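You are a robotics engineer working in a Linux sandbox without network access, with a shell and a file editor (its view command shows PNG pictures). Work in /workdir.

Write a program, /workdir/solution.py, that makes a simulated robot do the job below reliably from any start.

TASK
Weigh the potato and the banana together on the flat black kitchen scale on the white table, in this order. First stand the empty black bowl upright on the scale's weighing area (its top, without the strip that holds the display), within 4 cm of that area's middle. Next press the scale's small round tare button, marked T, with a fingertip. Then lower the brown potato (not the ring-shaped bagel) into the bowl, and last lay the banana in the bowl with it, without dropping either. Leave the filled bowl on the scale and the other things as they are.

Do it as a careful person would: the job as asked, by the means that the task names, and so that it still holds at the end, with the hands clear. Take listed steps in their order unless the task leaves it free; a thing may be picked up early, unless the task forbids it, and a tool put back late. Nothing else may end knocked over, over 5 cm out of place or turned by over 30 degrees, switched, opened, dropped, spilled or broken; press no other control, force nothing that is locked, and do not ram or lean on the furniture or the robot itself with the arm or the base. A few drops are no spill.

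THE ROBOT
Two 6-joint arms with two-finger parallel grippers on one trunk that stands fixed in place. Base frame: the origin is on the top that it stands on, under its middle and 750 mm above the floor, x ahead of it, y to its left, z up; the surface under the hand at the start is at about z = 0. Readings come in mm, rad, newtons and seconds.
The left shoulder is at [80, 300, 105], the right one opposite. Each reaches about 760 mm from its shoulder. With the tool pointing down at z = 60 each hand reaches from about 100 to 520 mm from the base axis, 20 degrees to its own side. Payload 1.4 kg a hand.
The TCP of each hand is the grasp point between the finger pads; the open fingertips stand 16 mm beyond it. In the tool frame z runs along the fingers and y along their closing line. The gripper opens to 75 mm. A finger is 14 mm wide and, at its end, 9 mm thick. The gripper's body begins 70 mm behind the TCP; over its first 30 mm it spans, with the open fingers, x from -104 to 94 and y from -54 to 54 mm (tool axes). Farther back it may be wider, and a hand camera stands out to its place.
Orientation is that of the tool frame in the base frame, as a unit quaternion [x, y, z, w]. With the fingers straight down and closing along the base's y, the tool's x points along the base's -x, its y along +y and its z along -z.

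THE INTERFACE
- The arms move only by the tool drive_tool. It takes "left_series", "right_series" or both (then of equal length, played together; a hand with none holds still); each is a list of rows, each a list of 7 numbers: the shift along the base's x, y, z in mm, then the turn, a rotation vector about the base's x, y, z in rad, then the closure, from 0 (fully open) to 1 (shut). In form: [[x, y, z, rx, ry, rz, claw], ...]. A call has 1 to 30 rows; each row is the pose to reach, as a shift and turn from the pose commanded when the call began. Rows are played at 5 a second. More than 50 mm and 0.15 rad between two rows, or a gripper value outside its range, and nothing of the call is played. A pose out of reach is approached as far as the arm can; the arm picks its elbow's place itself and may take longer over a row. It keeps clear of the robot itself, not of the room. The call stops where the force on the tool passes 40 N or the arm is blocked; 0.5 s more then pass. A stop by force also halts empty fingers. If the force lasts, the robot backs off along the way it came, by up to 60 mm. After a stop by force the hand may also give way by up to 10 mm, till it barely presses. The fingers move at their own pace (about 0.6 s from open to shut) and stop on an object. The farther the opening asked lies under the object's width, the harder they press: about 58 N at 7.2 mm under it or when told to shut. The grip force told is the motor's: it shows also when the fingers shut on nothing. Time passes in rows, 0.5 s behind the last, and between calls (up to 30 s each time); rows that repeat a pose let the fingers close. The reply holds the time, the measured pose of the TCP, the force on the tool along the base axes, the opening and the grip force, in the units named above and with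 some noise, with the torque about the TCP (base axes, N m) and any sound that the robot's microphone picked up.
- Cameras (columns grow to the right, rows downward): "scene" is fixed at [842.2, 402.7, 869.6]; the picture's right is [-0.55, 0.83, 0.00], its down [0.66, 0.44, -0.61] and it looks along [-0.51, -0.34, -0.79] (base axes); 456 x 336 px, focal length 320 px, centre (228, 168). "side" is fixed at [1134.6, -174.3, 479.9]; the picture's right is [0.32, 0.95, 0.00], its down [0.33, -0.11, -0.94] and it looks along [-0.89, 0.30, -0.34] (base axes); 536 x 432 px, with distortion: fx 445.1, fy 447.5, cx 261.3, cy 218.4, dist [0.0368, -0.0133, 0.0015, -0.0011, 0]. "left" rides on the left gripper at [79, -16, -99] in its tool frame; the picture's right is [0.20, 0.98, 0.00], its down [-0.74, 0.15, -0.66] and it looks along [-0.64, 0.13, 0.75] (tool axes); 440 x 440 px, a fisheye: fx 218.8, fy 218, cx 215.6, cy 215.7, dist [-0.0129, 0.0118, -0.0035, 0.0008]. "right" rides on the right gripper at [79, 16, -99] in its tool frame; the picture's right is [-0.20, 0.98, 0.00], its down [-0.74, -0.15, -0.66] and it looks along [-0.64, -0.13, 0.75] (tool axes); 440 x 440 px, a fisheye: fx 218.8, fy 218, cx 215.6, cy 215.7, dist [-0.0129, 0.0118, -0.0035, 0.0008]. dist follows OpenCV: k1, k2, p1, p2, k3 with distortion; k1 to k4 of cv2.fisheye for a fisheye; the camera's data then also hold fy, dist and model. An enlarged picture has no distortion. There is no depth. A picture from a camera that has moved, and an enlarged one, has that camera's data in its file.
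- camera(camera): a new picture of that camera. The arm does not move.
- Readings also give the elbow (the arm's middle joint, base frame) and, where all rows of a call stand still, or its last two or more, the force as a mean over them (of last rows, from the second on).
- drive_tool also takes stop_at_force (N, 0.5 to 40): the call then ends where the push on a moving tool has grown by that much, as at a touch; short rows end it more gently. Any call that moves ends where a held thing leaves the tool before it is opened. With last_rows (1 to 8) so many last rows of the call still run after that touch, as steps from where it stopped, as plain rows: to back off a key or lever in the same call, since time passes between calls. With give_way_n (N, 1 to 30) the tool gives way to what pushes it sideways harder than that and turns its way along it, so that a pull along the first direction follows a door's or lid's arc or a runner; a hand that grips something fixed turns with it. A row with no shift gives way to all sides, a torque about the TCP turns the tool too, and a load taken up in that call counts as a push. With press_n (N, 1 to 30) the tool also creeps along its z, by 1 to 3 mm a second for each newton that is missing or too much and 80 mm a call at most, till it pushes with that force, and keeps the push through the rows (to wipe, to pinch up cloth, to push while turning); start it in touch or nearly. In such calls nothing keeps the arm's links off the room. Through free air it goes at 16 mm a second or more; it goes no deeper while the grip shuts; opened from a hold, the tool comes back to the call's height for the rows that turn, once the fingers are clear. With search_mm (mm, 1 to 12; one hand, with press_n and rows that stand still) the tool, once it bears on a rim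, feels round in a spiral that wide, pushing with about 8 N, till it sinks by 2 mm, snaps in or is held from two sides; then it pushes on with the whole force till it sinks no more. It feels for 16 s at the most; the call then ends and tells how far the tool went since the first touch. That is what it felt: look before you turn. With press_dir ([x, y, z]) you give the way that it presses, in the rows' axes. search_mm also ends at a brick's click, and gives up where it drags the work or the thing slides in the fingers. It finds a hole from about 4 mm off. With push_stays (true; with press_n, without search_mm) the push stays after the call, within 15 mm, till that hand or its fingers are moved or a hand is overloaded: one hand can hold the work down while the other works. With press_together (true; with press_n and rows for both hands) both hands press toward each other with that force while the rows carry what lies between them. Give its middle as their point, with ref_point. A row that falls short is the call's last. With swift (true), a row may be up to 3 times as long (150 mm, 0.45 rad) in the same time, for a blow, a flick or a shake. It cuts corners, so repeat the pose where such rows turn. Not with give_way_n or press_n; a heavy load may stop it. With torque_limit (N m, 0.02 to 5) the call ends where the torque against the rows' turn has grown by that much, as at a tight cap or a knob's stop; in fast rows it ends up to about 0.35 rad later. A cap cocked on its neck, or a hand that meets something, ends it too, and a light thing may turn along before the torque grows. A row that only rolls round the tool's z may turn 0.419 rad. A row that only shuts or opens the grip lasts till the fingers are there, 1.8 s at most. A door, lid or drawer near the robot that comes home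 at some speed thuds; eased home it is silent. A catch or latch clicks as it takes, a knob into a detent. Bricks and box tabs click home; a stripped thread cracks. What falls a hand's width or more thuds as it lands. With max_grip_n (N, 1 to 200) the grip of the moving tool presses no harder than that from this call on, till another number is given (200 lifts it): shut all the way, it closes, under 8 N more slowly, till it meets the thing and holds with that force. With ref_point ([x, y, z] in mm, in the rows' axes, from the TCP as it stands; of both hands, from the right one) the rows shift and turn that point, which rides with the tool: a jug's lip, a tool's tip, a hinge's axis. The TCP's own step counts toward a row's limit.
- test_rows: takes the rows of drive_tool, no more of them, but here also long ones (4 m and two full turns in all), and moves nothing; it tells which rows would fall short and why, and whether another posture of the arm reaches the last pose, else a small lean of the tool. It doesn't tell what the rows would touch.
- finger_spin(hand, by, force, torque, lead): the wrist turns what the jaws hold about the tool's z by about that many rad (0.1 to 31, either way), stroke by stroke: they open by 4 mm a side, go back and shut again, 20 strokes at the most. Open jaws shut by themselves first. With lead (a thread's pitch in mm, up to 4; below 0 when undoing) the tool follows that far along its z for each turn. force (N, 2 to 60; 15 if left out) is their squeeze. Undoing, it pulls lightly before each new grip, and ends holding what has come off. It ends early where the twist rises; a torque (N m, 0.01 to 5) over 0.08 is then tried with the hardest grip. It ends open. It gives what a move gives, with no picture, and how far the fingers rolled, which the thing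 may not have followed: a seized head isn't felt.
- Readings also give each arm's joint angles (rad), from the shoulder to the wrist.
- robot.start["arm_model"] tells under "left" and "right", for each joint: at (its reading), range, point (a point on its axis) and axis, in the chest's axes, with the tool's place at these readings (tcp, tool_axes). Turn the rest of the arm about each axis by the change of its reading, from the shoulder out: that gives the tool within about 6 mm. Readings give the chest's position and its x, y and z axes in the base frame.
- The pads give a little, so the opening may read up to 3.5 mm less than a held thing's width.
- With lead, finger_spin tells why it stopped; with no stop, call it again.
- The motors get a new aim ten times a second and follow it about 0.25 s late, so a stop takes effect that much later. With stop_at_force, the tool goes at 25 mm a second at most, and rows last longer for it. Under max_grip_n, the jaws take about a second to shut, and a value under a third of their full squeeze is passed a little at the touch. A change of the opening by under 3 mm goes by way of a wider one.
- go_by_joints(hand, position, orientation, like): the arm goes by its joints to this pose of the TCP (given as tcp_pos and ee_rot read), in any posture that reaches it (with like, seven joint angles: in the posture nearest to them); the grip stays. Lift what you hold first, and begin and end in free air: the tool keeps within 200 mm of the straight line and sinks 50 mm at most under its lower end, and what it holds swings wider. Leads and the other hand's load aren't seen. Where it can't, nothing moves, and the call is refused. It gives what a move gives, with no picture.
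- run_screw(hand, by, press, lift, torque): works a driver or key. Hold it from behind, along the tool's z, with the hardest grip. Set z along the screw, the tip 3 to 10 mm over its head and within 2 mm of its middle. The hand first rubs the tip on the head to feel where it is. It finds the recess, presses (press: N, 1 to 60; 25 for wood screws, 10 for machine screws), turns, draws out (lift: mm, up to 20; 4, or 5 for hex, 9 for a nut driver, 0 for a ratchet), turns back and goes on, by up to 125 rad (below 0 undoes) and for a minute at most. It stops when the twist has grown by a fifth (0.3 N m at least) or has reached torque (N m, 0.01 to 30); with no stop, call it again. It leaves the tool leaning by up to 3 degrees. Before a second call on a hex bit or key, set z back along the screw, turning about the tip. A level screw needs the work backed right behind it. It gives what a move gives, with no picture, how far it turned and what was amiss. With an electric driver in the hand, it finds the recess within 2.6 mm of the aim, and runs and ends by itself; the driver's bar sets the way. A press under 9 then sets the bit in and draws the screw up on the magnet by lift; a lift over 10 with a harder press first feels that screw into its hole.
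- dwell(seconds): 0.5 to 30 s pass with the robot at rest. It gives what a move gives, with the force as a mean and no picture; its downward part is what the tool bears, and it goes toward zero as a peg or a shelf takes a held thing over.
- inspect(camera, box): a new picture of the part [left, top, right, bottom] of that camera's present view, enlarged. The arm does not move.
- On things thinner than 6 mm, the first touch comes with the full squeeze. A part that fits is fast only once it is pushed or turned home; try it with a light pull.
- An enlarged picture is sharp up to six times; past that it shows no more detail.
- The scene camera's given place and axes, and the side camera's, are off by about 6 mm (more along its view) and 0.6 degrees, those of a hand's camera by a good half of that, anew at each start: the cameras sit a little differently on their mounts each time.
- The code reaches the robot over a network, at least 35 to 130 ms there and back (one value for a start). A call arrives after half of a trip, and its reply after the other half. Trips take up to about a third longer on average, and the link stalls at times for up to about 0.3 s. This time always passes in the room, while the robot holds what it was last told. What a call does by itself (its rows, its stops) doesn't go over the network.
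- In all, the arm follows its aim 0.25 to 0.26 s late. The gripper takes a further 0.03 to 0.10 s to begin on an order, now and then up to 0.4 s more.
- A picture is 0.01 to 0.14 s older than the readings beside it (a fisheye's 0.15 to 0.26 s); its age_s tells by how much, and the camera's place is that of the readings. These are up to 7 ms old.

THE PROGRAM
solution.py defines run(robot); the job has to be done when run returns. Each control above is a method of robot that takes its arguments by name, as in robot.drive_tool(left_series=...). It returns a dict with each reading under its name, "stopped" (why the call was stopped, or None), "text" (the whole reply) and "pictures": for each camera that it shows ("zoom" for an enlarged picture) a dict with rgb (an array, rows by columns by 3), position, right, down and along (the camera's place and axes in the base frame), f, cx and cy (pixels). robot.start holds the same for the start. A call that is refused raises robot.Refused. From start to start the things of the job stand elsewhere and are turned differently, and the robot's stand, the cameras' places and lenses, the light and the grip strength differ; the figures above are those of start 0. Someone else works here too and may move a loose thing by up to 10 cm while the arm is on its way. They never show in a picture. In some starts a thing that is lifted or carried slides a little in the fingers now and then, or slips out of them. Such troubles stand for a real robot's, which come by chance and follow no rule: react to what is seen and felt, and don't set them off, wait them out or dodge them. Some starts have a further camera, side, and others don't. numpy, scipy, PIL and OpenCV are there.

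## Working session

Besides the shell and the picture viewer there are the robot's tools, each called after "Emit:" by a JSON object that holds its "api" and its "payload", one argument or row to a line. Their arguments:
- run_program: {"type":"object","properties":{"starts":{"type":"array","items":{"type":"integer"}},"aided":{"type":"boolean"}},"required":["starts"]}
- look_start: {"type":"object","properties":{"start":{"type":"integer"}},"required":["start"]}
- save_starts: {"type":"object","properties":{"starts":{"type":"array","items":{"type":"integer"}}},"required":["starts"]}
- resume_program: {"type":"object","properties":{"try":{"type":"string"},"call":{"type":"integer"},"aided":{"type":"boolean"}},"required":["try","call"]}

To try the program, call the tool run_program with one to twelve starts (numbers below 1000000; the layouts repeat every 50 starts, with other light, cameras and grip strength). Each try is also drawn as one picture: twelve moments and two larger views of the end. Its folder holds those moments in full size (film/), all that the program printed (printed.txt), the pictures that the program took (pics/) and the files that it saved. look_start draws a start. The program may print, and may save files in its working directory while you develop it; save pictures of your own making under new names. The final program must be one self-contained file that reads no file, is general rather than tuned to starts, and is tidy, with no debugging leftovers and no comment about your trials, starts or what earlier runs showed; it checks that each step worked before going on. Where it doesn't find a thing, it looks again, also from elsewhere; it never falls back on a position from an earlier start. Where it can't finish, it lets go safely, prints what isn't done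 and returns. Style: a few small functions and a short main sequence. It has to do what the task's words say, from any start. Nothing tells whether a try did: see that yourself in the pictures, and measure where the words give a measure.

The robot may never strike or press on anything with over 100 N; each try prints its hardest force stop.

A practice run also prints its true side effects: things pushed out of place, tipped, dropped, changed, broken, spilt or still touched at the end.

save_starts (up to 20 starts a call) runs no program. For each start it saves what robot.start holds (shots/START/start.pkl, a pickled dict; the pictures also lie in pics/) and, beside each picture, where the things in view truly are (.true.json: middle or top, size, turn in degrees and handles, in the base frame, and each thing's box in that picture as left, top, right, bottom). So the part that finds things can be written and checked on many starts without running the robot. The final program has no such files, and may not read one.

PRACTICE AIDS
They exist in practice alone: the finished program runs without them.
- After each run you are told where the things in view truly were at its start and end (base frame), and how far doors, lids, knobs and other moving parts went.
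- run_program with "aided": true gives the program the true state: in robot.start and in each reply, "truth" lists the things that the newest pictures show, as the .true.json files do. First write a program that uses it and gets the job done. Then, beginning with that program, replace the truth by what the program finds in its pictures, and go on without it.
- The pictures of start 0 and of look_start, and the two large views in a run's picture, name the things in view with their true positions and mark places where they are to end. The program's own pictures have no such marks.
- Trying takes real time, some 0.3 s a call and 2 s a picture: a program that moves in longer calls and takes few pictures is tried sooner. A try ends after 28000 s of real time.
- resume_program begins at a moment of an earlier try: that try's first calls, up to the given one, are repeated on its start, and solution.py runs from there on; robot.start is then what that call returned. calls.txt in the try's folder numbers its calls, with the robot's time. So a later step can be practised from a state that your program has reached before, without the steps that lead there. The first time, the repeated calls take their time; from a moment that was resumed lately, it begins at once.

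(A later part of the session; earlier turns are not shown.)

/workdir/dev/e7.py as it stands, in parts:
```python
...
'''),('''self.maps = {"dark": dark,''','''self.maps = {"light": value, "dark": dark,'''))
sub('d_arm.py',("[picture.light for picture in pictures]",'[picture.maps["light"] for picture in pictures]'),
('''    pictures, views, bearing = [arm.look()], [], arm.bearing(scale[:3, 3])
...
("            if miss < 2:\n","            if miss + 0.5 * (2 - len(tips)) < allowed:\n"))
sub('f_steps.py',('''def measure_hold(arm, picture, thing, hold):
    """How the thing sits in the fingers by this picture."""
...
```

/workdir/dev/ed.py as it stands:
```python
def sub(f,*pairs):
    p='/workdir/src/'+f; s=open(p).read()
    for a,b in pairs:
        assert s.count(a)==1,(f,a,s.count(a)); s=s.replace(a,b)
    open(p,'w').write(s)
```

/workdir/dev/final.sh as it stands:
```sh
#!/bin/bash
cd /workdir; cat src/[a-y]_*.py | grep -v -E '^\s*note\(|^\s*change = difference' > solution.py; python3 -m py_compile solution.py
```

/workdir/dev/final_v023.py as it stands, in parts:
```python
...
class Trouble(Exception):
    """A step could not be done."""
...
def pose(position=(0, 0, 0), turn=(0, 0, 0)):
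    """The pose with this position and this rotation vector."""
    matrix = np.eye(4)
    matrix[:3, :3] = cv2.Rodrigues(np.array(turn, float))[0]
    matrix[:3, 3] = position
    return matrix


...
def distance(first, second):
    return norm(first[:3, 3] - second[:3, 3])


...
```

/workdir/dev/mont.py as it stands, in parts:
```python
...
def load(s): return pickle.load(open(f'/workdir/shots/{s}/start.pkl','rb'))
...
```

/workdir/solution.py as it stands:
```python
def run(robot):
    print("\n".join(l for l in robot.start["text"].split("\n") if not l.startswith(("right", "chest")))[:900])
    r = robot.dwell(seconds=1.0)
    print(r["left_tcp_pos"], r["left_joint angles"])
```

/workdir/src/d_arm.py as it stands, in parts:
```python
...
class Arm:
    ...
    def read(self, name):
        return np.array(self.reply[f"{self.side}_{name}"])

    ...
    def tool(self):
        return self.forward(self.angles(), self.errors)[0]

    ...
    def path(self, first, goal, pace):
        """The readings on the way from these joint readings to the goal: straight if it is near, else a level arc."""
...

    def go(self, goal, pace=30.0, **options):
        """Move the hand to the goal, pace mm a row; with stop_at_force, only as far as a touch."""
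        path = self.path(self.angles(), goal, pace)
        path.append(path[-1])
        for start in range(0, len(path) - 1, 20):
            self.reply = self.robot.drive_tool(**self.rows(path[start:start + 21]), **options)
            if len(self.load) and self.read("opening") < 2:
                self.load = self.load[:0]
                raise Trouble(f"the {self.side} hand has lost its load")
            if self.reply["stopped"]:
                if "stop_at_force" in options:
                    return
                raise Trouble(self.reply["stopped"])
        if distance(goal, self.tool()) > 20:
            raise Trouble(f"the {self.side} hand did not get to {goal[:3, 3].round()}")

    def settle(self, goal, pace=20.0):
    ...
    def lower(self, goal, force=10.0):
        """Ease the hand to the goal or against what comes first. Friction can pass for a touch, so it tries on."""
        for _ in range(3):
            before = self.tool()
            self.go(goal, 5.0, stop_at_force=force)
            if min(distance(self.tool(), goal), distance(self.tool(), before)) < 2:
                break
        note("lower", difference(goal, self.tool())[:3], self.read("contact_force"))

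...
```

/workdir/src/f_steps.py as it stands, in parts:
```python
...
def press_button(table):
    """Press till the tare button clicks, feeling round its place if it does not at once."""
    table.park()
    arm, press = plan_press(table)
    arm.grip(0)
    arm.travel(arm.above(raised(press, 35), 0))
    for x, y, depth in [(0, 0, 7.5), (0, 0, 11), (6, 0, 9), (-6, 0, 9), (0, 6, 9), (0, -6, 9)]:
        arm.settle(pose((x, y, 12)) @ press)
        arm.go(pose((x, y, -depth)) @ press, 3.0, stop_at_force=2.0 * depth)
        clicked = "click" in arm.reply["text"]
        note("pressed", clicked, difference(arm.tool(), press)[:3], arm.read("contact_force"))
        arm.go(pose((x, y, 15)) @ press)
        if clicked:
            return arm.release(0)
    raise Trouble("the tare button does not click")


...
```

```bash
cd /workdir/dev; cat > x21.py <<'E'
import pickle,glob,os,numpy as np
from numpy.linalg import norm
np.set_printoptions(suppress=True,linewidth=200,precision=0)
E=[]
for d in sorted(glob.glob('/workdir/runs/0[12]*')):
    if not os.path.exists(d+'/log.pkl'): continue
    L=pickle.load(open(d+'/log.pkl','rb')); P={s:L[0][2] for s in('left','right')}
    for i,(n,k,r) in enumerate(L):
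        for s in P:
            if n=='drive_tool' and s+'_series' in k:
                e=np.array(r[s+'_tcp_pos'])-P[s][s+'_tcp_pos']-k[s+'_series'][-1][:3]
                if not r['stopped'] and 'stop_at_force' not in k: E.append((norm(e),e[2],os.path.basename(d),i,e,r[s+'_joint angles'][3],len(k[s+'_series'])))
                P[s]=r
a=np.array([e[0] for e in E]); z=np.array([e[1] for e in E]); print(len(a),np.percentile(a,[50,90,99,99.9]),[(t,int((a>t).sum())) for t in (8,10,12,15,20)],'z low',[(t,int((z<-t).sum())) for t in (6,8,10,12)])
for e in sorted(E,key=lambda e:-e[0])[:8]: print('%.0f'%e[0],*e[2:])
E
python3 x21.py
```

```text
6487 [ 2.  3.  6. 13.] [(8, 35), (10, 18), (12, 10), (15, 3), (20, 1)] z low [(6, 29), (8, 11), (10, 8), (12, 1)]
26 013_start24 48 [-19.  -1. -18.] 2.285 4
19 011_start5 72 [-17.   6.  -4.] 0.874 2
16 012_start21 47 [-12.   4. -11.] 2.714 4
15 012_start26 88 [ -9.  -2. -12.] 1.461 5
14 014_start364 70 [14. -1.  1.] 0.593 3
14 022_start578 156 [ -7.   6. -10.] 2.154 5
14 012_start26 87 [ 9.  2. 10.] 1.669 4
13 011_start6 139 [  3.  -7. -11.] 1.897 5
```

```bash
cd /workdir/dev; python3 - <<'E'
from ed import sub
sub('d_arm.py',
('''    def go(self, goal, pace=30.0, **options):
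        """Move the hand to the goal, pace mm a row; with stop_at_force, only as far as a touch."""''',
'''    def drive(self, goal, pace, **options):
        """Move the hand toward the goal, pace mm a row; with stop_at_force, only as far as a touch."""'''),
('''        if distance(goal, self.tool()) > 20:
            raise Trouble(f"the {self.side} hand did not get to {goal[:3, 3].round()}")
''','''
    def go(self, goal, pace=30.0):
        """Drive to the goal, and once more if the hand comes to rest well off it."""
        for allowed in (10, 20):
            self.drive(goal, pace)
            if distance(goal, self.tool()) < allowed:
                return
        raise Trouble(f"the {self.side} hand did not get to {goal[:3, 3].round()}")
'''),
('self.go(goal, 5.0, stop_at_force=force)','self.drive(goal, 5.0, stop_at_force=force)'))
sub('f_steps.py',('arm.go(pose((x, y, -depth)) @ press, 3.0, stop_at_force','arm.drive(pose((x, y, -depth)) @ press, 3.0, stop_at_force'))
E
./final.sh; cd ..; cp solution.py dev/final_v026.py; grep -n "stop_at_force" solution.py; diff dev/final_v023.py solution.py | head -50; grep -n -E "note|_LOG|pickle|open\(|truth" solution.py; awk 'length>120' solution.py
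```

```text
417:        """Move the hand toward the goal, pace mm a row; with stop_at_force, only as far as a touch."""
426:                if "stop_at_force" in options:
449:            self.drive(goal, 5.0, stop_at_force=force)
876:        arm.drive(pose((x, y, -depth)) @ press, 3.0, stop_at_force=2.0 * depth)
416,417c416,417
<     def go(self, goal, pace=30.0, **options):
<         """Move the hand to the goal, pace mm a row; with stop_at_force, only as far as a touch."""
---
>     def drive(self, goal, pace, **options):
>         """Move the hand toward the goal, pace mm a row; with stop_at_force, only as far as a touch."""
429,430c429,436
<         if distance(goal, self.tool()) > 20:
<             raise Trouble(f"the {self.side} hand did not get to {goal[:3, 3].round()}")
---
> 
>     def go(self, goal, pace=30.0):
>         """Drive to the goal, and once more if the hand comes to rest well off it."""
>         for allowed in (10, 20):
>             self.drive(goal, pace)
>             if distance(goal, self.tool()) < allowed:
>                 return
>         raise Trouble(f"the {self.side} hand did not get to {goal[:3, 3].round()}")
443c449
<             self.go(goal, 5.0, stop_at_force=force)
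---
>             self.drive(goal, 5.0, stop_at_force=force)
870c876
<         arm.go(pose((x, y, -depth)) @ press, 3.0, stop_at_force=2.0 * depth)
---
>         arm.drive(pose((x, y, -depth)) @ press, 3.0, stop_at_force=2.0 * depth)
```

Emit:
{"api": "run_program", "payload": {
  "starts": [40,41,42,43,44,45,46,47,48,49]
}}

```text
start 40: the program ran to its end; ended at 252 s after 139 calls; force stops 0; side effects: none; picture: runs/026_start40/film.png
truly, at the start (base frame, mm): takeout bowl middle [425.0, 323.0, 35.0], turned 27.0 degrees; kitchen scale pan top [412.0, 80.0, 18.0], turned 90.0 degrees; kitchen scale tare button middle [516.0, 135.0, 19.0], slid to -0.0 (shut 0.0, open 2.0); potato middle [328.0, -146.0, 24.0], turned 0.0 degrees; banana middle [205.0, 158.0, 16.0]; wide usb plug middle [404.0, -288.0, 3.0], turned 40.0 degrees; cross screwdriver middle [340.0, -460.0, 15.0], turned -172.0 degrees; kitchen scale middle [430.0, 80.0, 9.0], turned 90.0 degrees; chilli middle [241.0, 72.0, 9.0], turned 180.0 degrees; raisin bagel middle [240.0, -43.0, 19.0]; long usb cable middle [112.0, -370.0, 2.0]; laptop power button middle [280.0, -579.0, 9.0], slid to -0.0 (shut 0.0, open 2.0); apple middle [230.0, 640.0, 33.0], turned -150.0 degrees; carrot middle [360.0, 700.0, 16.0], turned -105.0 degrees; tape wad middle [5.0, -358.0, 4.0], turned 150.0 degrees; onion middle [120.0, 600.0, 39.0], turned -170.0 degrees
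truly, at the end (base frame, mm): takeout bowl middle [414.0, 71.0, 53.0], turned 25.0 degrees; kitchen scale pan top [412.0, 80.0, 18.0], turned 90.0 degrees; kitchen scale tare button middle [516.0, 135.0, 19.0], slid to -0.0 (shut 0.0, open 2.0); potato middle [426.0, 64.0, 46.0], turned 41.0 degrees; banana middle [421.0, 105.0, 62.0]; cross screwdriver middle [340.0, -460.0, 15.0], turned -172.0 degrees; laptop power button middle [280.0, -579.0, 9.0], slid to -0.0 (shut 0.0, open 2.0); long usb cable middle [112.0, -370.0, 2.0]; apple middle [230.0, 640.0, 33.0], turned -150.0 degrees; onion middle [120.0, 600.0, 39.0], turned -170.0 degrees; wide usb plug middle [404.0, -288.0, 3.0], turned 40.0 degrees; pencil middle [114.0, -620.0, 4.0], turned 156.0 degrees; carrot middle [360.0, 700.0, 16.0], turned -105.0 degrees; laptop lid middle [212.0, -745.0, 121.0], turned to 108.1 degrees (shut 0.0, open 125.0); tape wad middle [5.0, -358.0, 4.0], turned 150.0 degrees; paper cup middle [-20.0, 580.0, 56.0], turned 180.0 degrees
truly, parts that move: kitchen scale tare button slides from 0 (shut) to 2 (open) mm: -0 at the start, -0 to 2 on the way, -0 at the end; laptop power button slides from 0 (shut) to 2 (open) mm: -0 at the start, -0 to -0 on the way, -0 at the end; laptop lid turns from 0 (shut) to 125 (open) degrees: 108.1 at the start, 108.1 to 108.1 on the way, 108.1 at the end
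Done: the potato and the banana are in the tared bowl on the scale.

start 41: the program ran to its end; ended at 266 s after 139 calls; force stops 0; side effects: none; picture: runs/026_start41/film.png
truly, at the start (base frame, mm): takeout bowl middle [426.0, 387.0, 35.0], turned 143.0 degrees; kitchen scale pan top [412.0, 30.0, 18.0], turned 90.0 degrees; kitchen scale tare button middle [516.0, 85.0, 19.0], slid to -0.0 (shut 0.0, open 2.0); potato middle [353.0, -134.0, 24.0], turned -177.0 degrees; banana middle [205.0, 108.0, 16.0]; wide usb plug middle [404.0, -338.0, 3.0], turned 40.0 degrees; cross screwdriver middle [340.0, -510.0, 15.0], turned -172.0 degrees; raisin bagel middle [240.0, -93.0, 19.0]; kitchen scale middle [430.0, 30.0, 9.0], turned 90.0 degrees; chilli middle [241.0, 22.0, 9.0], turned 180.0 degrees; long usb cable middle [112.0, -420.0, 2.0]; carrot middle [360.0, 650.0, 16.0], turned -105.0 degrees; apple middle [230.0, 590.0, 33.0], turned -150.0 degrees; laptop power button middle [280.0, -629.0, 9.0], slid to -0.0 (shut 0.0, open 2.0); onion middle [120.0, 550.0, 39.0], turned -170.0 degrees
truly, at the end (base frame, mm): takeout bowl middle [417.0, 32.0, 53.0], turned 139.0 degrees; kitchen scale pan top [412.0, 30.0, 18.0], turned 90.0 degrees; kitchen scale tare button middle [516.0, 85.0, 19.0], slid to -0.0 (shut 0.0, open 2.0); potato middle [431.0, 25.0, 46.0], turned -98.0 degrees; banana middle [409.0, 66.0, 62.0]; cross screwdriver middle [340.0, -510.0, 15.0], turned -172.0 degrees; apple middle [230.0, 590.0, 33.0], turned -150.0 degrees; onion middle [120.0, 550.0, 39.0], turned -170.0 degrees; long usb cable middle [112.0, -420.0, 2.0]; wide usb plug middle [404.0, -338.0, 3.0], turned 40.0 degrees; carrot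 middle [360.0, 650.0, 16.0], turned -105.0 degrees; laptop power button middle [280.0, -629.0, 9.0], slid to -0.0 (shut 0.0, open 2.0); tape wad middle [5.0, -408.0, 4.0], turned 150.0 degrees; paper cup middle [-20.0, 530.0, 56.0], turned 180.0 degrees; pencil middle [114.0, -670.0, 4.0], turned 156.0 degrees; laptop lid middle [212.0, -795.0, 121.0], turned to 108.1 degrees (shut 0.0, open 125.0)
truly, parts that move: kitchen scale tare button slides from 0 (shut) to 2 (open) mm: -0 at the start, -0 to 2 on the way, -0 at the end; laptop power button slides from 0 (shut) to 2 (open) mm: -0 at the start, -0 to -0 on the way, -0 at the end; laptop lid turns from 0 (shut) to 125 (open) degrees: 108.1 at the start, 108.1 to 108.1 on the way, 108.1 at the end
Done: the potato and the banana are in the tared bowl on the scale.

start 42: the program ran to its end; ended at 262 s after 145 calls; force stops 0; side effects: none; picture: runs/026_start42/film.png
truly, at the start (base frame, mm): takeout bowl middle [316.0, 228.0, 35.0], turned -115.0 degrees; kitchen scale pan top [412.0, -20.0, 18.0], turned 90.0 degrees; kitchen scale tare button middle [516.0, 35.0, 19.0], slid to -0.0 (shut 0.0, open 2.0); potato middle [320.0, -314.0, 24.0], turned -104.0 degrees; banana middle [205.0, 58.0, 16.0]; wide usb plug middle [404.0, -388.0, 3.0], turned 40.0 degrees; raisin bagel middle [240.0, -143.0, 19.0]; cross screwdriver middle [340.0, -560.0, 15.0], turned -172.0 degrees; kitchen scale middle [430.0, -20.0, 9.0], turned 90.0 degrees; carrot middle [360.0, 600.0, 16.0], turned -105.0 degrees; apple middle [230.0, 540.0, 33.0], turned -150.0 degrees; chilli middle [241.0, -28.0, 9.0], turned 180.0 degrees; long usb cable middle [112.0, -470.0, 2.0]; onion middle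 [120.0, 500.0, 39.0], turned -170.0 degrees; tape wad middle [5.0, -458.0, 4.0], turned 150.0 degrees
truly, at the end (base frame, mm): takeout bowl middle [418.0, -24.0, 53.0], turned -121.0 degrees; kitchen scale pan top [412.0, -20.0, 18.0], turned 90.0 degrees; kitchen scale tare button middle [516.0, 35.0, 19.0], slid to -0.0 (shut 0.0, open 2.0); potato middle [423.0, -32.0, 46.0], turned -169.0 degrees; banana middle [437.0, 6.0, 62.0]; apple middle [230.0, 540.0, 33.0], turned -150.0 degrees; cross screwdriver middle [340.0, -560.0, 15.0], turned -172.0 degrees; onion middle [120.0, 500.0, 39.0], turned -170.0 degrees; carrot middle [360.0, 600.0, 16.0], turned -105.0 degrees; wide usb plug middle [404.0, -388.0, 3.0], turned 40.0 degrees; long usb cable middle [112.0, -470.0, 2.0]; tape wad middle [5.0, -458.0, 4.0], turned 150.0 degrees; paper cup middle [-20.0, 480.0, 56.0], turned 180.0 degrees; raisin bagel middle [240.0, -143.0, 19.0]; pencil middle [114.0, -720.0, 4.0], turned 156.0 degrees; dinner plate middle [50.0, 700.0, 13.0], turned 180.0 degrees
truly, parts that move: kitchen scale tare button slides from 0 (shut) to 2 (open) mm: -0 at the start, -0 to 2 on the way, -0 at the end; laptop lid turns from 0 (shut) to 125 (open) degrees: 108.1 at the start, 108.1 to 108.1 on the way, 108.1 at the end; laptop power button slides from 0 (shut) to 2 (open) mm: -0 at the start, -0 to -0 on the way, -0 at the end; clamp jaw slides from -27 (shut) to 30 (open) mm: -0.8 at the start, -0.8 to -0.8 on the way, -0.8 at the end; clamp release lever turns from 0 (shut) to 20 (open) degrees: -0 at the start, -0 to -0 on the way, -0 at the end
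Done: the potato and the banana are in the tared bowl on the scale.

start 43: the program ran to its end; ended at 256 s after 142 calls; force stops 0; side effects: none; picture: runs/026_start43/film.png
truly, at the start (base frame, mm): takeout bowl middle [269.0, 275.0, 35.0], turned 179.0 degrees; kitchen scale pan top [412.0, 30.0, 18.0], turned 90.0 degrees; kitchen scale tare button middle [516.0, 85.0, 19.0], slid to -0.0 (shut 0.0, open 2.0); potato middle [229.0, -227.0, 24.0], turned -31.0 degrees; banana middle [205.0, 108.0, 16.0]; wide usb plug middle [404.0, -338.0, 3.0], turned 40.0 degrees; cross screwdriver middle [340.0, -510.0, 15.0], turned -172.0 degrees; raisin bagel middle [240.0, -93.0, 19.0]; kitchen scale middle [430.0, 30.0, 9.0], turned 90.0 degrees; chilli middle [241.0, 22.0, 9.0], turned 180.0 degrees; long usb cable middle [112.0, -420.0, 2.0]; carrot middle [360.0, 650.0, 16.0], turned -105.0 degrees; apple middle [230.0, 590.0, 33.0], turned -150.0 degrees; laptop power button middle [280.0, -629.0, 9.0], slid to -0.0 (shut 0.0, open 2.0); onion middle [120.0, 550.0, 39.0], turned -170.0 degrees
truly, at the end (base frame, mm): takeout bowl middle [414.0, 33.0, 53.0], turned -177.0 degrees; kitchen scale pan top [412.0, 30.0, 18.0], turned 90.0 degrees; kitchen scale tare button middle [516.0, 85.0, 19.0], slid to -0.0 (shut 0.0, open 2.0); potato middle [426.0, 27.0, 46.0], turned 27.0 degrees; banana middle [428.0, 66.0, 63.0]; cross screwdriver middle [340.0, -510.0, 15.0], turned -172.0 degrees; apple middle [230.0, 590.0, 33.0], turned -150.0 degrees; long usb cable middle [112.0, -420.0, 2.0]; wide usb plug middle [404.0, -338.0, 3.0], turned 40.0 degrees; laptop power button middle [280.0, -629.0, 9.0], slid to -0.0 (shut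 0.0, open 2.0); pencil middle [114.0, -670.0, 4.0], turned 156.0 degrees; paper cup middle [-20.0, 530.0, 56.0], turned 180.0 degrees; laptop lid middle [212.0, -795.0, 121.0], turned to 108.1 degrees (shut 0.0, open 125.0); raisin bagel middle [240.0, -93.0, 19.0]; laptop middle [357.0, -795.0, 8.0], turned 90.0 degrees; dinner plate middle [50.0, 750.0, 13.0], turned 180.0 degrees
truly, parts that move: kitchen scale tare button slides from 0 (shut) to 2 (open) mm: -0 at the start, -0 to 2 on the way, -0 at the end; laptop power button slides from 0 (shut) to 2 (open) mm: -0 at the start, -0 to -0 on the way, -0 at the end; laptop lid turns from 0 (shut) to 125 (open) degrees: 108.1 at the start, 108.1 to 108.1 on the way, 108.1 at the end
Done: the potato and the banana are in the tared bowl on the scale.

start 44: the program ran to its end; ended at 261 s after 144 calls; force stops 0; side effects: none; picture: runs/026_start44/film.png
truly, at the start (base frame, mm): takeout bowl middle [423.0, 225.0, 35.0], turned -115.0 degrees; kitchen scale pan top [412.0, -20.0, 18.0], turned 90.0 degrees; kitchen scale tare button middle [516.0, 35.0, 19.0], slid to -0.0 (shut 0.0, open 2.0); potato middle [270.0, -285.0, 24.0], turned -86.0 degrees; banana middle [205.0, 58.0, 16.0]; wide usb plug middle [404.0, -388.0, 3.0], turned 40.0 degrees; raisin bagel middle [240.0, -143.0, 19.0]; cross screwdriver middle [340.0, -560.0, 15.0], turned -172.0 degrees; carrot middle [360.0, 600.0, 16.0], turned -105.0 degrees; kitchen scale middle [430.0, -20.0, 9.0], turned 90.0 degrees; apple middle [230.0, 540.0, 33.0], turned -150.0 degrees; chilli middle [241.0, -28.0, 9.0], turned 180.0 degrees; onion middle [120.0, 500.0, 39.0], turned -170.0 degrees; long usb cable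 middle [112.0, -470.0, 2.0]; laptop power button middle [280.0, -679.0, 9.0], slid to -0.0 (shut 0.0, open 2.0); tape wad middle [5.0, -458.0, 4.0], turned 150.0 degrees
truly, at the end (base frame, mm): takeout bowl middle [417.0, -25.0, 53.0], turned -121.0 degrees; kitchen scale pan top [412.0, -20.0, 18.0], turned 90.0 degrees; kitchen scale tare button middle [516.0, 35.0, 19.0], slid to -0.0 (shut 0.0, open 2.0); potato middle [424.0, -30.0, 46.0], turned 35.0 degrees; banana middle [424.0, 10.0, 63.0]; apple middle [230.0, 540.0, 33.0], turned -150.0 degrees; onion middle [120.0, 500.0, 39.0], turned -170.0 degrees; cross screwdriver middle [340.0, -560.0, 15.0], turned -172.0 degrees; carrot middle [360.0, 600.0, 16.0], turned -105.0 degrees; wide usb plug middle [404.0, -388.0, 3.0], turned 40.0 degrees; long usb cable middle [112.0, -470.0, 2.0]; laptop power button middle [280.0, -679.0, 9.0], slid to -0.0 (shut 0.0, open 2.0); tape wad middle [5.0, -458.0, 4.0], turned 150.0 degrees; paper cup middle [-20.0, 480.0, 56.0], turned 180.0 degrees; raisin bagel middle [240.0, -143.0, 19.0]; hex key middle [260.0, 770.0, 3.0], turned -95.0 degrees
truly, parts that move: kitchen scale tare button slides from 0 (shut) to 2 (open) mm: -0 at the start, -0 to 2 on the way, -0 at the end; laptop power button slides from 0 (shut) to 2 (open) mm: -0 at the start, -0 to -0 on the way, -0 at the end; laptop lid turns from 0 (shut) to 125 (open) degrees: 108.1 at the start, 108.1 to 108.1 on the way, 108.1 at the end
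Done: the potato and the banana are in the tared bowl on the scale.

start 45: the program ran to its end; ended at 258 s after 141 calls; force stops 0; side effects: none; picture: runs/026_start45/film.png
truly, at the start (base frame, mm): takeout bowl middle [490.0, 356.0, 35.0], turned 110.0 degrees; kitchen scale pan top [412.0, 30.0, 18.0], turned 90.0 degrees; kitchen scale tare button middle [516.0, 85.0, 19.0], slid to -0.0 (shut 0.0, open 2.0); potato middle [247.0, -223.0, 24.0], turned 132.0 degrees; banana middle [205.0, 108.0, 16.0]; apple middle [230.0, 590.0, 33.0], turned -150.0 degrees; onion middle [120.0, 550.0, 39.0], turned -170.0 degrees; wide usb plug middle [404.0, -338.0, 3.0], turned 40.0 degrees; carrot middle [360.0, 650.0, 16.0], turned -105.0 degrees; paper cup middle [-20.0, 530.0, 56.0], turned 180.0 degrees; cross screwdriver middle [340.0, -510.0, 15.0], turned -172.0 degrees; raisin bagel middle [240.0, -93.0, 19.0]; dinner plate middle [50.0, 750.0, 13.0], turned 180.0 degrees; hex key middle [260.0, 820.0, 3.0], turned -95.0 degrees; long usb cable middle [112.0, -420.0, 2.0]; kitchen scale middle [430.0, 30.0, 9.0], turned 90.0 degrees
truly, at the end (base frame, mm): takeout bowl middle [420.0, 29.0, 53.0], turned 106.0 degrees; kitchen scale pan top [412.0, 30.0, 18.0], turned 90.0 degrees; kitchen scale tare button middle [516.0, 85.0, 19.0], slid to -0.0 (shut 0.0, open 2.0); potato middle [430.0, 16.0, 46.0], turned -104.0 degrees; banana middle [423.0, 64.0, 63.0]; cross screwdriver middle [340.0, -510.0, 15.0], turned -172.0 degrees; apple middle [230.0, 590.0, 33.0], turned -150.0 degrees; long usb cable middle [112.0, -420.0, 2.0]; onion middle [120.0, 550.0, 39.0], turned -170.0 degrees; laptop power button middle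 [280.0, -629.0, 9.0], slid to -0.0 (shut 0.0, open 2.0); wide usb plug middle [404.0, -338.0, 3.0], turned 40.0 degrees; carrot middle [360.0, 650.0, 16.0], turned -105.0 degrees; tape wad middle [5.0, -408.0, 4.0], turned 150.0 degrees; pencil middle [114.0, -670.0, 4.0], turned 156.0 degrees; paper cup middle [-20.0, 530.0, 56.0], turned 180.0 degrees; laptop lid middle [212.0, -795.0, 121.0], turned to 108.1 degrees (shut 0.0, open 125.0)
truly, parts that move: kitchen scale tare button slides from 0 (shut) to 2 (open) mm: -0 at the start, -0 to 2 on the way, -0 at the end; laptop power button slides from 0 (shut) to 2 (open) mm: -0 at the start, -0 to -0 on the way, -0 at the end; laptop lid turns from 0 (shut) to 125 (open) degrees: 108.1 at the start, 108.1 to 108.1 on the way, 108.1 at the end; clamp jaw slides from -27 (shut) to 30 (open) mm: -0.8 at the start, -0.8 to -0.8 on the way, -0.8 at the end
Done: the potato and the banana are in the tared bowl on the scale.

start 46: the program ran to its end; ended at 260 s after 138 calls; force stops 0; side effects: none; picture: runs/026_start46/film.png
truly, at the start (base frame, mm): takeout bowl middle [327.0, 337.0, 35.0], turned 173.0 degrees; kitchen scale pan top [412.0, 30.0, 18.0], turned 90.0 degrees; kitchen scale tare button middle [516.0, 85.0, 19.0], slid to -0.0 (shut 0.0, open 2.0); potato middle [312.0, -300.0, 24.0], turned -14.0 degrees; banana middle [205.0, 108.0, 16.0]; wide usb plug middle [404.0, -338.0, 3.0], turned 40.0 degrees; cross screwdriver middle [340.0, -510.0, 15.0], turned -172.0 degrees; raisin bagel middle [240.0, -93.0, 19.0]; kitchen scale middle [430.0, 30.0, 9.0], turned 90.0 degrees; chilli middle [241.0, 22.0, 9.0], turned 180.0 degrees; long usb cable middle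 [112.0, -420.0, 2.0]; carrot middle [360.0, 650.0, 16.0], turned -105.0 degrees; apple middle [230.0, 590.0, 33.0], turned -150.0 degrees; laptop power button middle [280.0, -629.0, 9.0], slid to -0.0 (shut 0.0, open 2.0); onion middle [120.0, 550.0, 39.0], turned -170.0 degrees
truly, at the end (base frame, mm): takeout bowl middle [416.0, 21.0, 53.0], turned 160.0 degrees; kitchen scale pan top [412.0, 30.0, 18.0], turned 90.0 degrees; kitchen scale tare button middle [516.0, 85.0, 19.0], slid to -0.0 (shut 0.0, open 2.0); potato middle [431.0, 10.0, 46.0], turned 75.0 degrees; banana middle [420.0, 56.0, 63.0]; cross screwdriver middle [340.0, -510.0, 15.0], turned -172.0 degrees; apple middle [230.0, 590.0, 33.0], turned -150.0 degrees; long usb cable middle [112.0, -420.0, 2.0]; laptop power button middle [280.0, -629.0, 9.0], slid to -0.0 (shut 0.0, open 2.0); wide usb plug middle [404.0, -338.0, 3.0], turned 40.0 degrees; carrot middle [360.0, 650.0, 16.0], turned -105.0 degrees; tape wad middle [5.0, -408.0, 4.0], turned 150.0 degrees; pencil middle [114.0, -670.0, 4.0], turned 156.0 degrees; paper cup middle [-20.0, 530.0, 56.0], turned 180.0 degrees; laptop lid middle [212.0, -795.0, 121.0], turned to 108.1 degrees (shut 0.0, open 125.0); raisin bagel middle [240.0, -93.0, 19.0]
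truly, parts that move: kitchen scale tare button slides from 0 (shut) to 2 (open) mm: -0 at the start, -0 to 2 on the way, -0 at the end; laptop power button slides from 0 (shut) to 2 (open) mm: -0 at the start, -0 to -0 on the way, -0 at the end; laptop lid turns from 0 (shut) to 125 (open) degrees: 108.1 at the start, 108.1 to 108.1 on the way, 108.1 at the end; clamp jaw slides from -27 (shut) to 30 (open) mm: -0.8 at the start, -0.8 to -0.8 on the way, -0.8 at the end; clamp release lever turns from 0 (shut) to 20 (open) degrees: -0 at the start, -0 to -0 on the way, -0 at the end
Done: the potato and the banana are in the tared bowl on the scale.

start 47: the program ran to its end; ended at 264 s after 146 calls; force stops 0; side effects: none; picture: runs/026_start47/film.png
truly, at the start (base frame, mm): takeout bowl middle [416.0, -315.0, 35.0], turned -55.0 degrees; kitchen scale pan top [238.0, -80.0, 18.0], turned -90.0 degrees; kitchen scale tare button middle [134.0, -135.0, 19.0], slid to -0.0 (shut 0.0, open 2.0); potato middle [149.0, 109.0, 24.0], turned 160.0 degrees; banana middle [445.0, -158.0, 16.0]; wide usb plug middle [246.0, 288.0, 3.0], turned -140.0 degrees; long usb cable middle [538.0, 370.0, 2.0]; cross screwdriver middle [310.0, 460.0, 15.0], turned 8.0 degrees; chilli middle [409.0, -72.0, 9.0], turned 0.0 degrees; raisin bagel middle [410.0, 43.0, 19.0]; tape wad middle [645.0, 358.0, 4.0], turned -30.0 degrees; kitchen scale middle [220.0, -80.0, 9.0], turned -90.0 degrees; laptop power button middle [370.0, 579.0, 9.0], slid to -0.0 (shut 0.0, open 2.0); onion middle [530.0, -600.0, 39.0], turned 10.0 degrees; apple middle [420.0, -640.0, 33.0], turned 30.0 degrees; slim usb plug middle [736.0, 300.0, 3.0], turned -98.0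 degrees
truly, at the end (base frame, mm): takeout bowl middle [254.0, -76.0, 53.0], turned -48.0 degrees; kitchen scale pan top [238.0, -80.0, 18.0], turned -90.0 degrees; kitchen scale tare button middle [134.0, -135.0, 19.0], slid to -0.0 (shut 0.0, open 2.0); potato middle [258.0, -88.0, 46.0], turned 165.0 degrees; banana middle [282.0, -59.0, 59.0]; cross screwdriver middle [310.0, 460.0, 15.0], turned 8.0 degrees; wide usb plug middle [246.0, 288.0, 3.0], turned -140.0 degrees; apple middle [420.0, -640.0, 33.0], turned 30.0 degrees; long usb cable middle [538.0, 370.0, 2.0]; laptop middle [293.0, 745.0, 8.0], turned -90.0 degrees; onion middle [530.0, -600.0, 39.0], turned 10.0 degrees; laptop lid middle [438.0, 745.0, 121.0], turned to 108.1 degrees (shut 0.0, open 125.0); pencil middle [536.0, 620.0, 4.0], turned -24.0 degrees; kitchen scale middle [220.0, -80.0, 9.0], turned -90.0 degrees; chilli middle [409.0, -72.0, 9.0], turned 0.0 degrees; masking tape middle [260.0, -860.0, 13.0], turned 0.0 degrees
truly, parts that move: kitchen scale tare button slides from 0 (shut) to 2 (open) mm: -0 at the start, -0 to 1.9 on the way, -0 at the end; laptop power button slides from 0 (shut) to 2 (open) mm: -0 at the start, -0 to -0 on the way, -0 at the end; laptop lid turns from 0 (shut) to 125 (open) degrees: 108.1 at the start, 108.1 to 108.1 on the way, 108.1 at the end
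Done: the potato and the banana are in the tared bowl on the scale.

start 48: the program ran to its end; ended at 263 s after 133 calls; force stops 0; side effects: none; picture: runs/026_start48/film.png
truly, at the start (base frame, mm): takeout bowl middle [240.0, 342.0, 35.0], turned 66.0 degrees; kitchen scale pan top [412.0, 80.0, 18.0], turned 90.0 degrees; kitchen scale tare button middle [516.0, 135.0, 19.0], slid to -0.0 (shut 0.0, open 2.0); potato middle [409.0, -72.0, 24.0], turned -102.0 degrees; banana middle [205.0, 158.0, 16.0]; wide usb plug middle [404.0, -288.0, 3.0], turned 40.0 degrees; cross screwdriver middle [340.0, -460.0, 15.0], turned -172.0 degrees; kitchen scale middle [430.0, 80.0, 9.0], turned 90.0 degrees; chilli middle [241.0, 72.0, 9.0], turned 180.0 degrees; raisin bagel middle [240.0, -43.0, 19.0]; long usb cable middle [112.0, -370.0, 2.0]; laptop power button middle [280.0, -579.0, 9.0], slid to -0.0 (shut 0.0, open 2.0); carrot middle [360.0, 700.0, 16.0], turned -105.0 degrees; apple middle [230.0, 640.0, 33.0], turned -150.0 degrees; tape wad middle [5.0, -358.0, 4.0], turned 150.0 degrees; onion middle [120.0, 600.0, 39.0], turned -170.0 degrees
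truly, at the end (base frame, mm): takeout bowl middle [411.0, 82.0, 53.0], turned 70.0 degrees; kitchen scale pan top [412.0, 80.0, 18.0], turned 90.0 degrees; kitchen scale tare button middle [516.0, 135.0, 19.0], slid to -0.0 (shut 0.0, open 2.0); potato middle [421.0, 67.0, 46.0], turned -171.0 degrees; banana middle [424.0, 114.0, 62.0]; cross screwdriver middle [340.0, -460.0, 15.0], turned -172.0 degrees; laptop power button middle [280.0, -579.0, 9.0], slid to -0.0 (shut 0.0, open 2.0); long usb cable middle [112.0, -370.0, 2.0]; apple middle [230.0, 640.0, 33.0], turned -150.0 degrees; onion middle [120.0, 600.0, 39.0], turned -170.0 degrees; wide usb plug middle [404.0, -288.0, 3.0], turned 40.0 degrees; pencil middle [114.0, -620.0, 4.0], turned 156.0 degrees; carrot middle [360.0, 700.0, 16.0], turned -105.0 degrees; laptop lid middle [212.0, -745.0, 121.0], turned to 108.1 degrees (shut 0.0, open 125.0); paper cup middle [-20.0, 580.0, 56.0], turned 180.0 degrees; laptop middle [357.0, -745.0, 8.0], turned 90.0 degrees
truly, parts that move: kitchen scale tare button slides from 0 (shut) to 2 (open) mm: -0 at the start, -0 to 1.9 on the way, -0 at the end; laptop power button slides from 0 (shut) to 2 (open) mm: -0 at the start, -0 to -0 on the way, -0 at the end; laptop lid turns from 0 (shut) to 125 (open) degrees: 108.1 at the start, 108.1 to 108.1 on the way, 108.1 at the end
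Done: the potato and the banana are in the tared bowl on the scale.

start 49: the program ran to its end; ended at 253 s after 138 calls; force stops 0; side effects: none; picture: runs/026_start49/film.png
truly, at the start (base frame, mm): takeout bowl middle [331.0, 313.0, 35.0], turned 112.0 degrees; kitchen scale pan top [412.0, 30.0, 18.0], turned 90.0 degrees; kitchen scale tare button middle [516.0, 85.0, 19.0], slid to -0.0 (shut 0.0, open 2.0); potato middle [360.0, -123.0, 24.0], turned -176.0 degrees; banana middle [205.0, 108.0, 16.0]; wide usb plug middle [404.0, -338.0, 3.0], turned 40.0 degrees; cross screwdriver middle [340.0, -510.0, 15.0], turned -172.0 degrees; raisin bagel middle [240.0, -93.0, 19.0]; kitchen scale middle [430.0, 30.0, 9.0], turned 90.0 degrees; chilli middle [241.0, 22.0, 9.0], turned 180.0 degrees; long usb cable middle [112.0, -420.0, 2.0]; carrot middle [360.0, 650.0, 16.0], turned -105.0 degrees; apple middle [230.0, 590.0, 33.0], turned -150.0 degrees; laptop power button middle [280.0, -629.0, 9.0], slid to -0.0 (shut 0.0, open 2.0); onion middle [120.0, 550.0, 39.0], turned -170.0 degrees; tape wad middle [5.0, -408.0, 4.0], turned 150.0 degrees
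truly, at the end (base frame, mm): takeout bowl middle [418.0, 51.0, 53.0], turned 104.0 degrees; kitchen scale pan top [412.0, 30.0, 18.0], turned 90.0 degrees; kitchen scale tare button middle [516.0, 85.0, 19.0], slid to -0.0 (shut 0.0, open 2.0); potato middle [427.0, 43.0, 46.0], turned -131.0 degrees; banana middle [422.0, 85.0, 62.0]; cross screwdriver middle [340.0, -510.0, 15.0], turned -172.0 degrees; apple middle [230.0, 590.0, 33.0], turned -150.0 degrees; onion middle [120.0, 550.0, 39.0], turned -170.0 degrees; long usb cable middle [112.0, -420.0, 2.0]; wide usb plug middle [404.0, -338.0, 3.0], turned 40.0 degrees; laptop power button middle [280.0, -629.0, 9.0], slid to -0.0 (shut 0.0, open 2.0); carrot middle [360.0, 650.0, 16.0], turned -105.0 degrees; tape wad middle [5.0, -408.0, 4.0], turned 150.0 degrees; paper cup middle [-20.0, 530.0, 56.0], turned 180.0 degrees; pencil middle [114.0, -670.0, 4.0], turned 156.0 degrees; laptop lid middle [212.0, -795.0, 121.0], turned to 108.1 degrees (shut 0.0, open 125.0)
truly, parts that move: kitchen scale tare button slides from 0 (shut) to 2 (open) mm: -0 at the start, -0 to 2 on the way, -0 at the end; laptop power button slides from 0 (shut) to 2 (open) mm: -0 at the start, -0 to -0 on the way, -0 at the end; laptop lid turns from 0 (shut) to 125 (open) degrees: 108.1 at the start, 108.1 to 108.1 on the way, 108.1 at the end
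Done: the potato and the banana are in the tared bowl on the scale.
```

```bash
cd /workdir && cmp solution.py dev/final_v026.py && echo same && wc -l solution.py && python -c "import ast;ast.parse(open('solution.py').read());print('ok')" && ls runs | tail -15 && ls runs/026_start49 && grep -nE "open\(|np\.load|pickle|imread|imwrite|truth" solution.py | head
```

```text
same
971 solution.py
ok
023_start37
023_start38
023_start39
024_start33
025_start33
026_start40
026_start41
026_start42
026_start43
026_start44
026_start45
026_start46
026_start47
026_start48
026_start49
calls.txt
film
film.png
pics
printed.txt
solution.py
```

```bash
cd /workdir && for s in 40 41 42 43 44 45 46 47 48 49; do echo "== $s"; cat runs/026_start$s/printed.txt | tail -12; done
```

```text
== 40
Done: the potato and the banana are in the tared bowl on the scale.
== 41
Done: the potato and the banana are in the tared bowl on the scale.
== 42
Done: the potato and the banana are in the tared bowl on the scale.
== 43
Done: the potato and the banana are in the tared bowl on the scale.
== 44
Done: the potato and the banana are in the tared bowl on the scale.
== 45
Done: the potato and the banana are in the tared bowl on the scale.
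== 46
Done: the potato and the banana are in the tared bowl on the scale.
== 47
Done: the potato and the banana are in the tared bowl on the scale.
== 48
Done: the potato and the banana are in the tared bowl on the scale.
== 49
Done: the potato and the banana are in the tared bowl on the scale.
```

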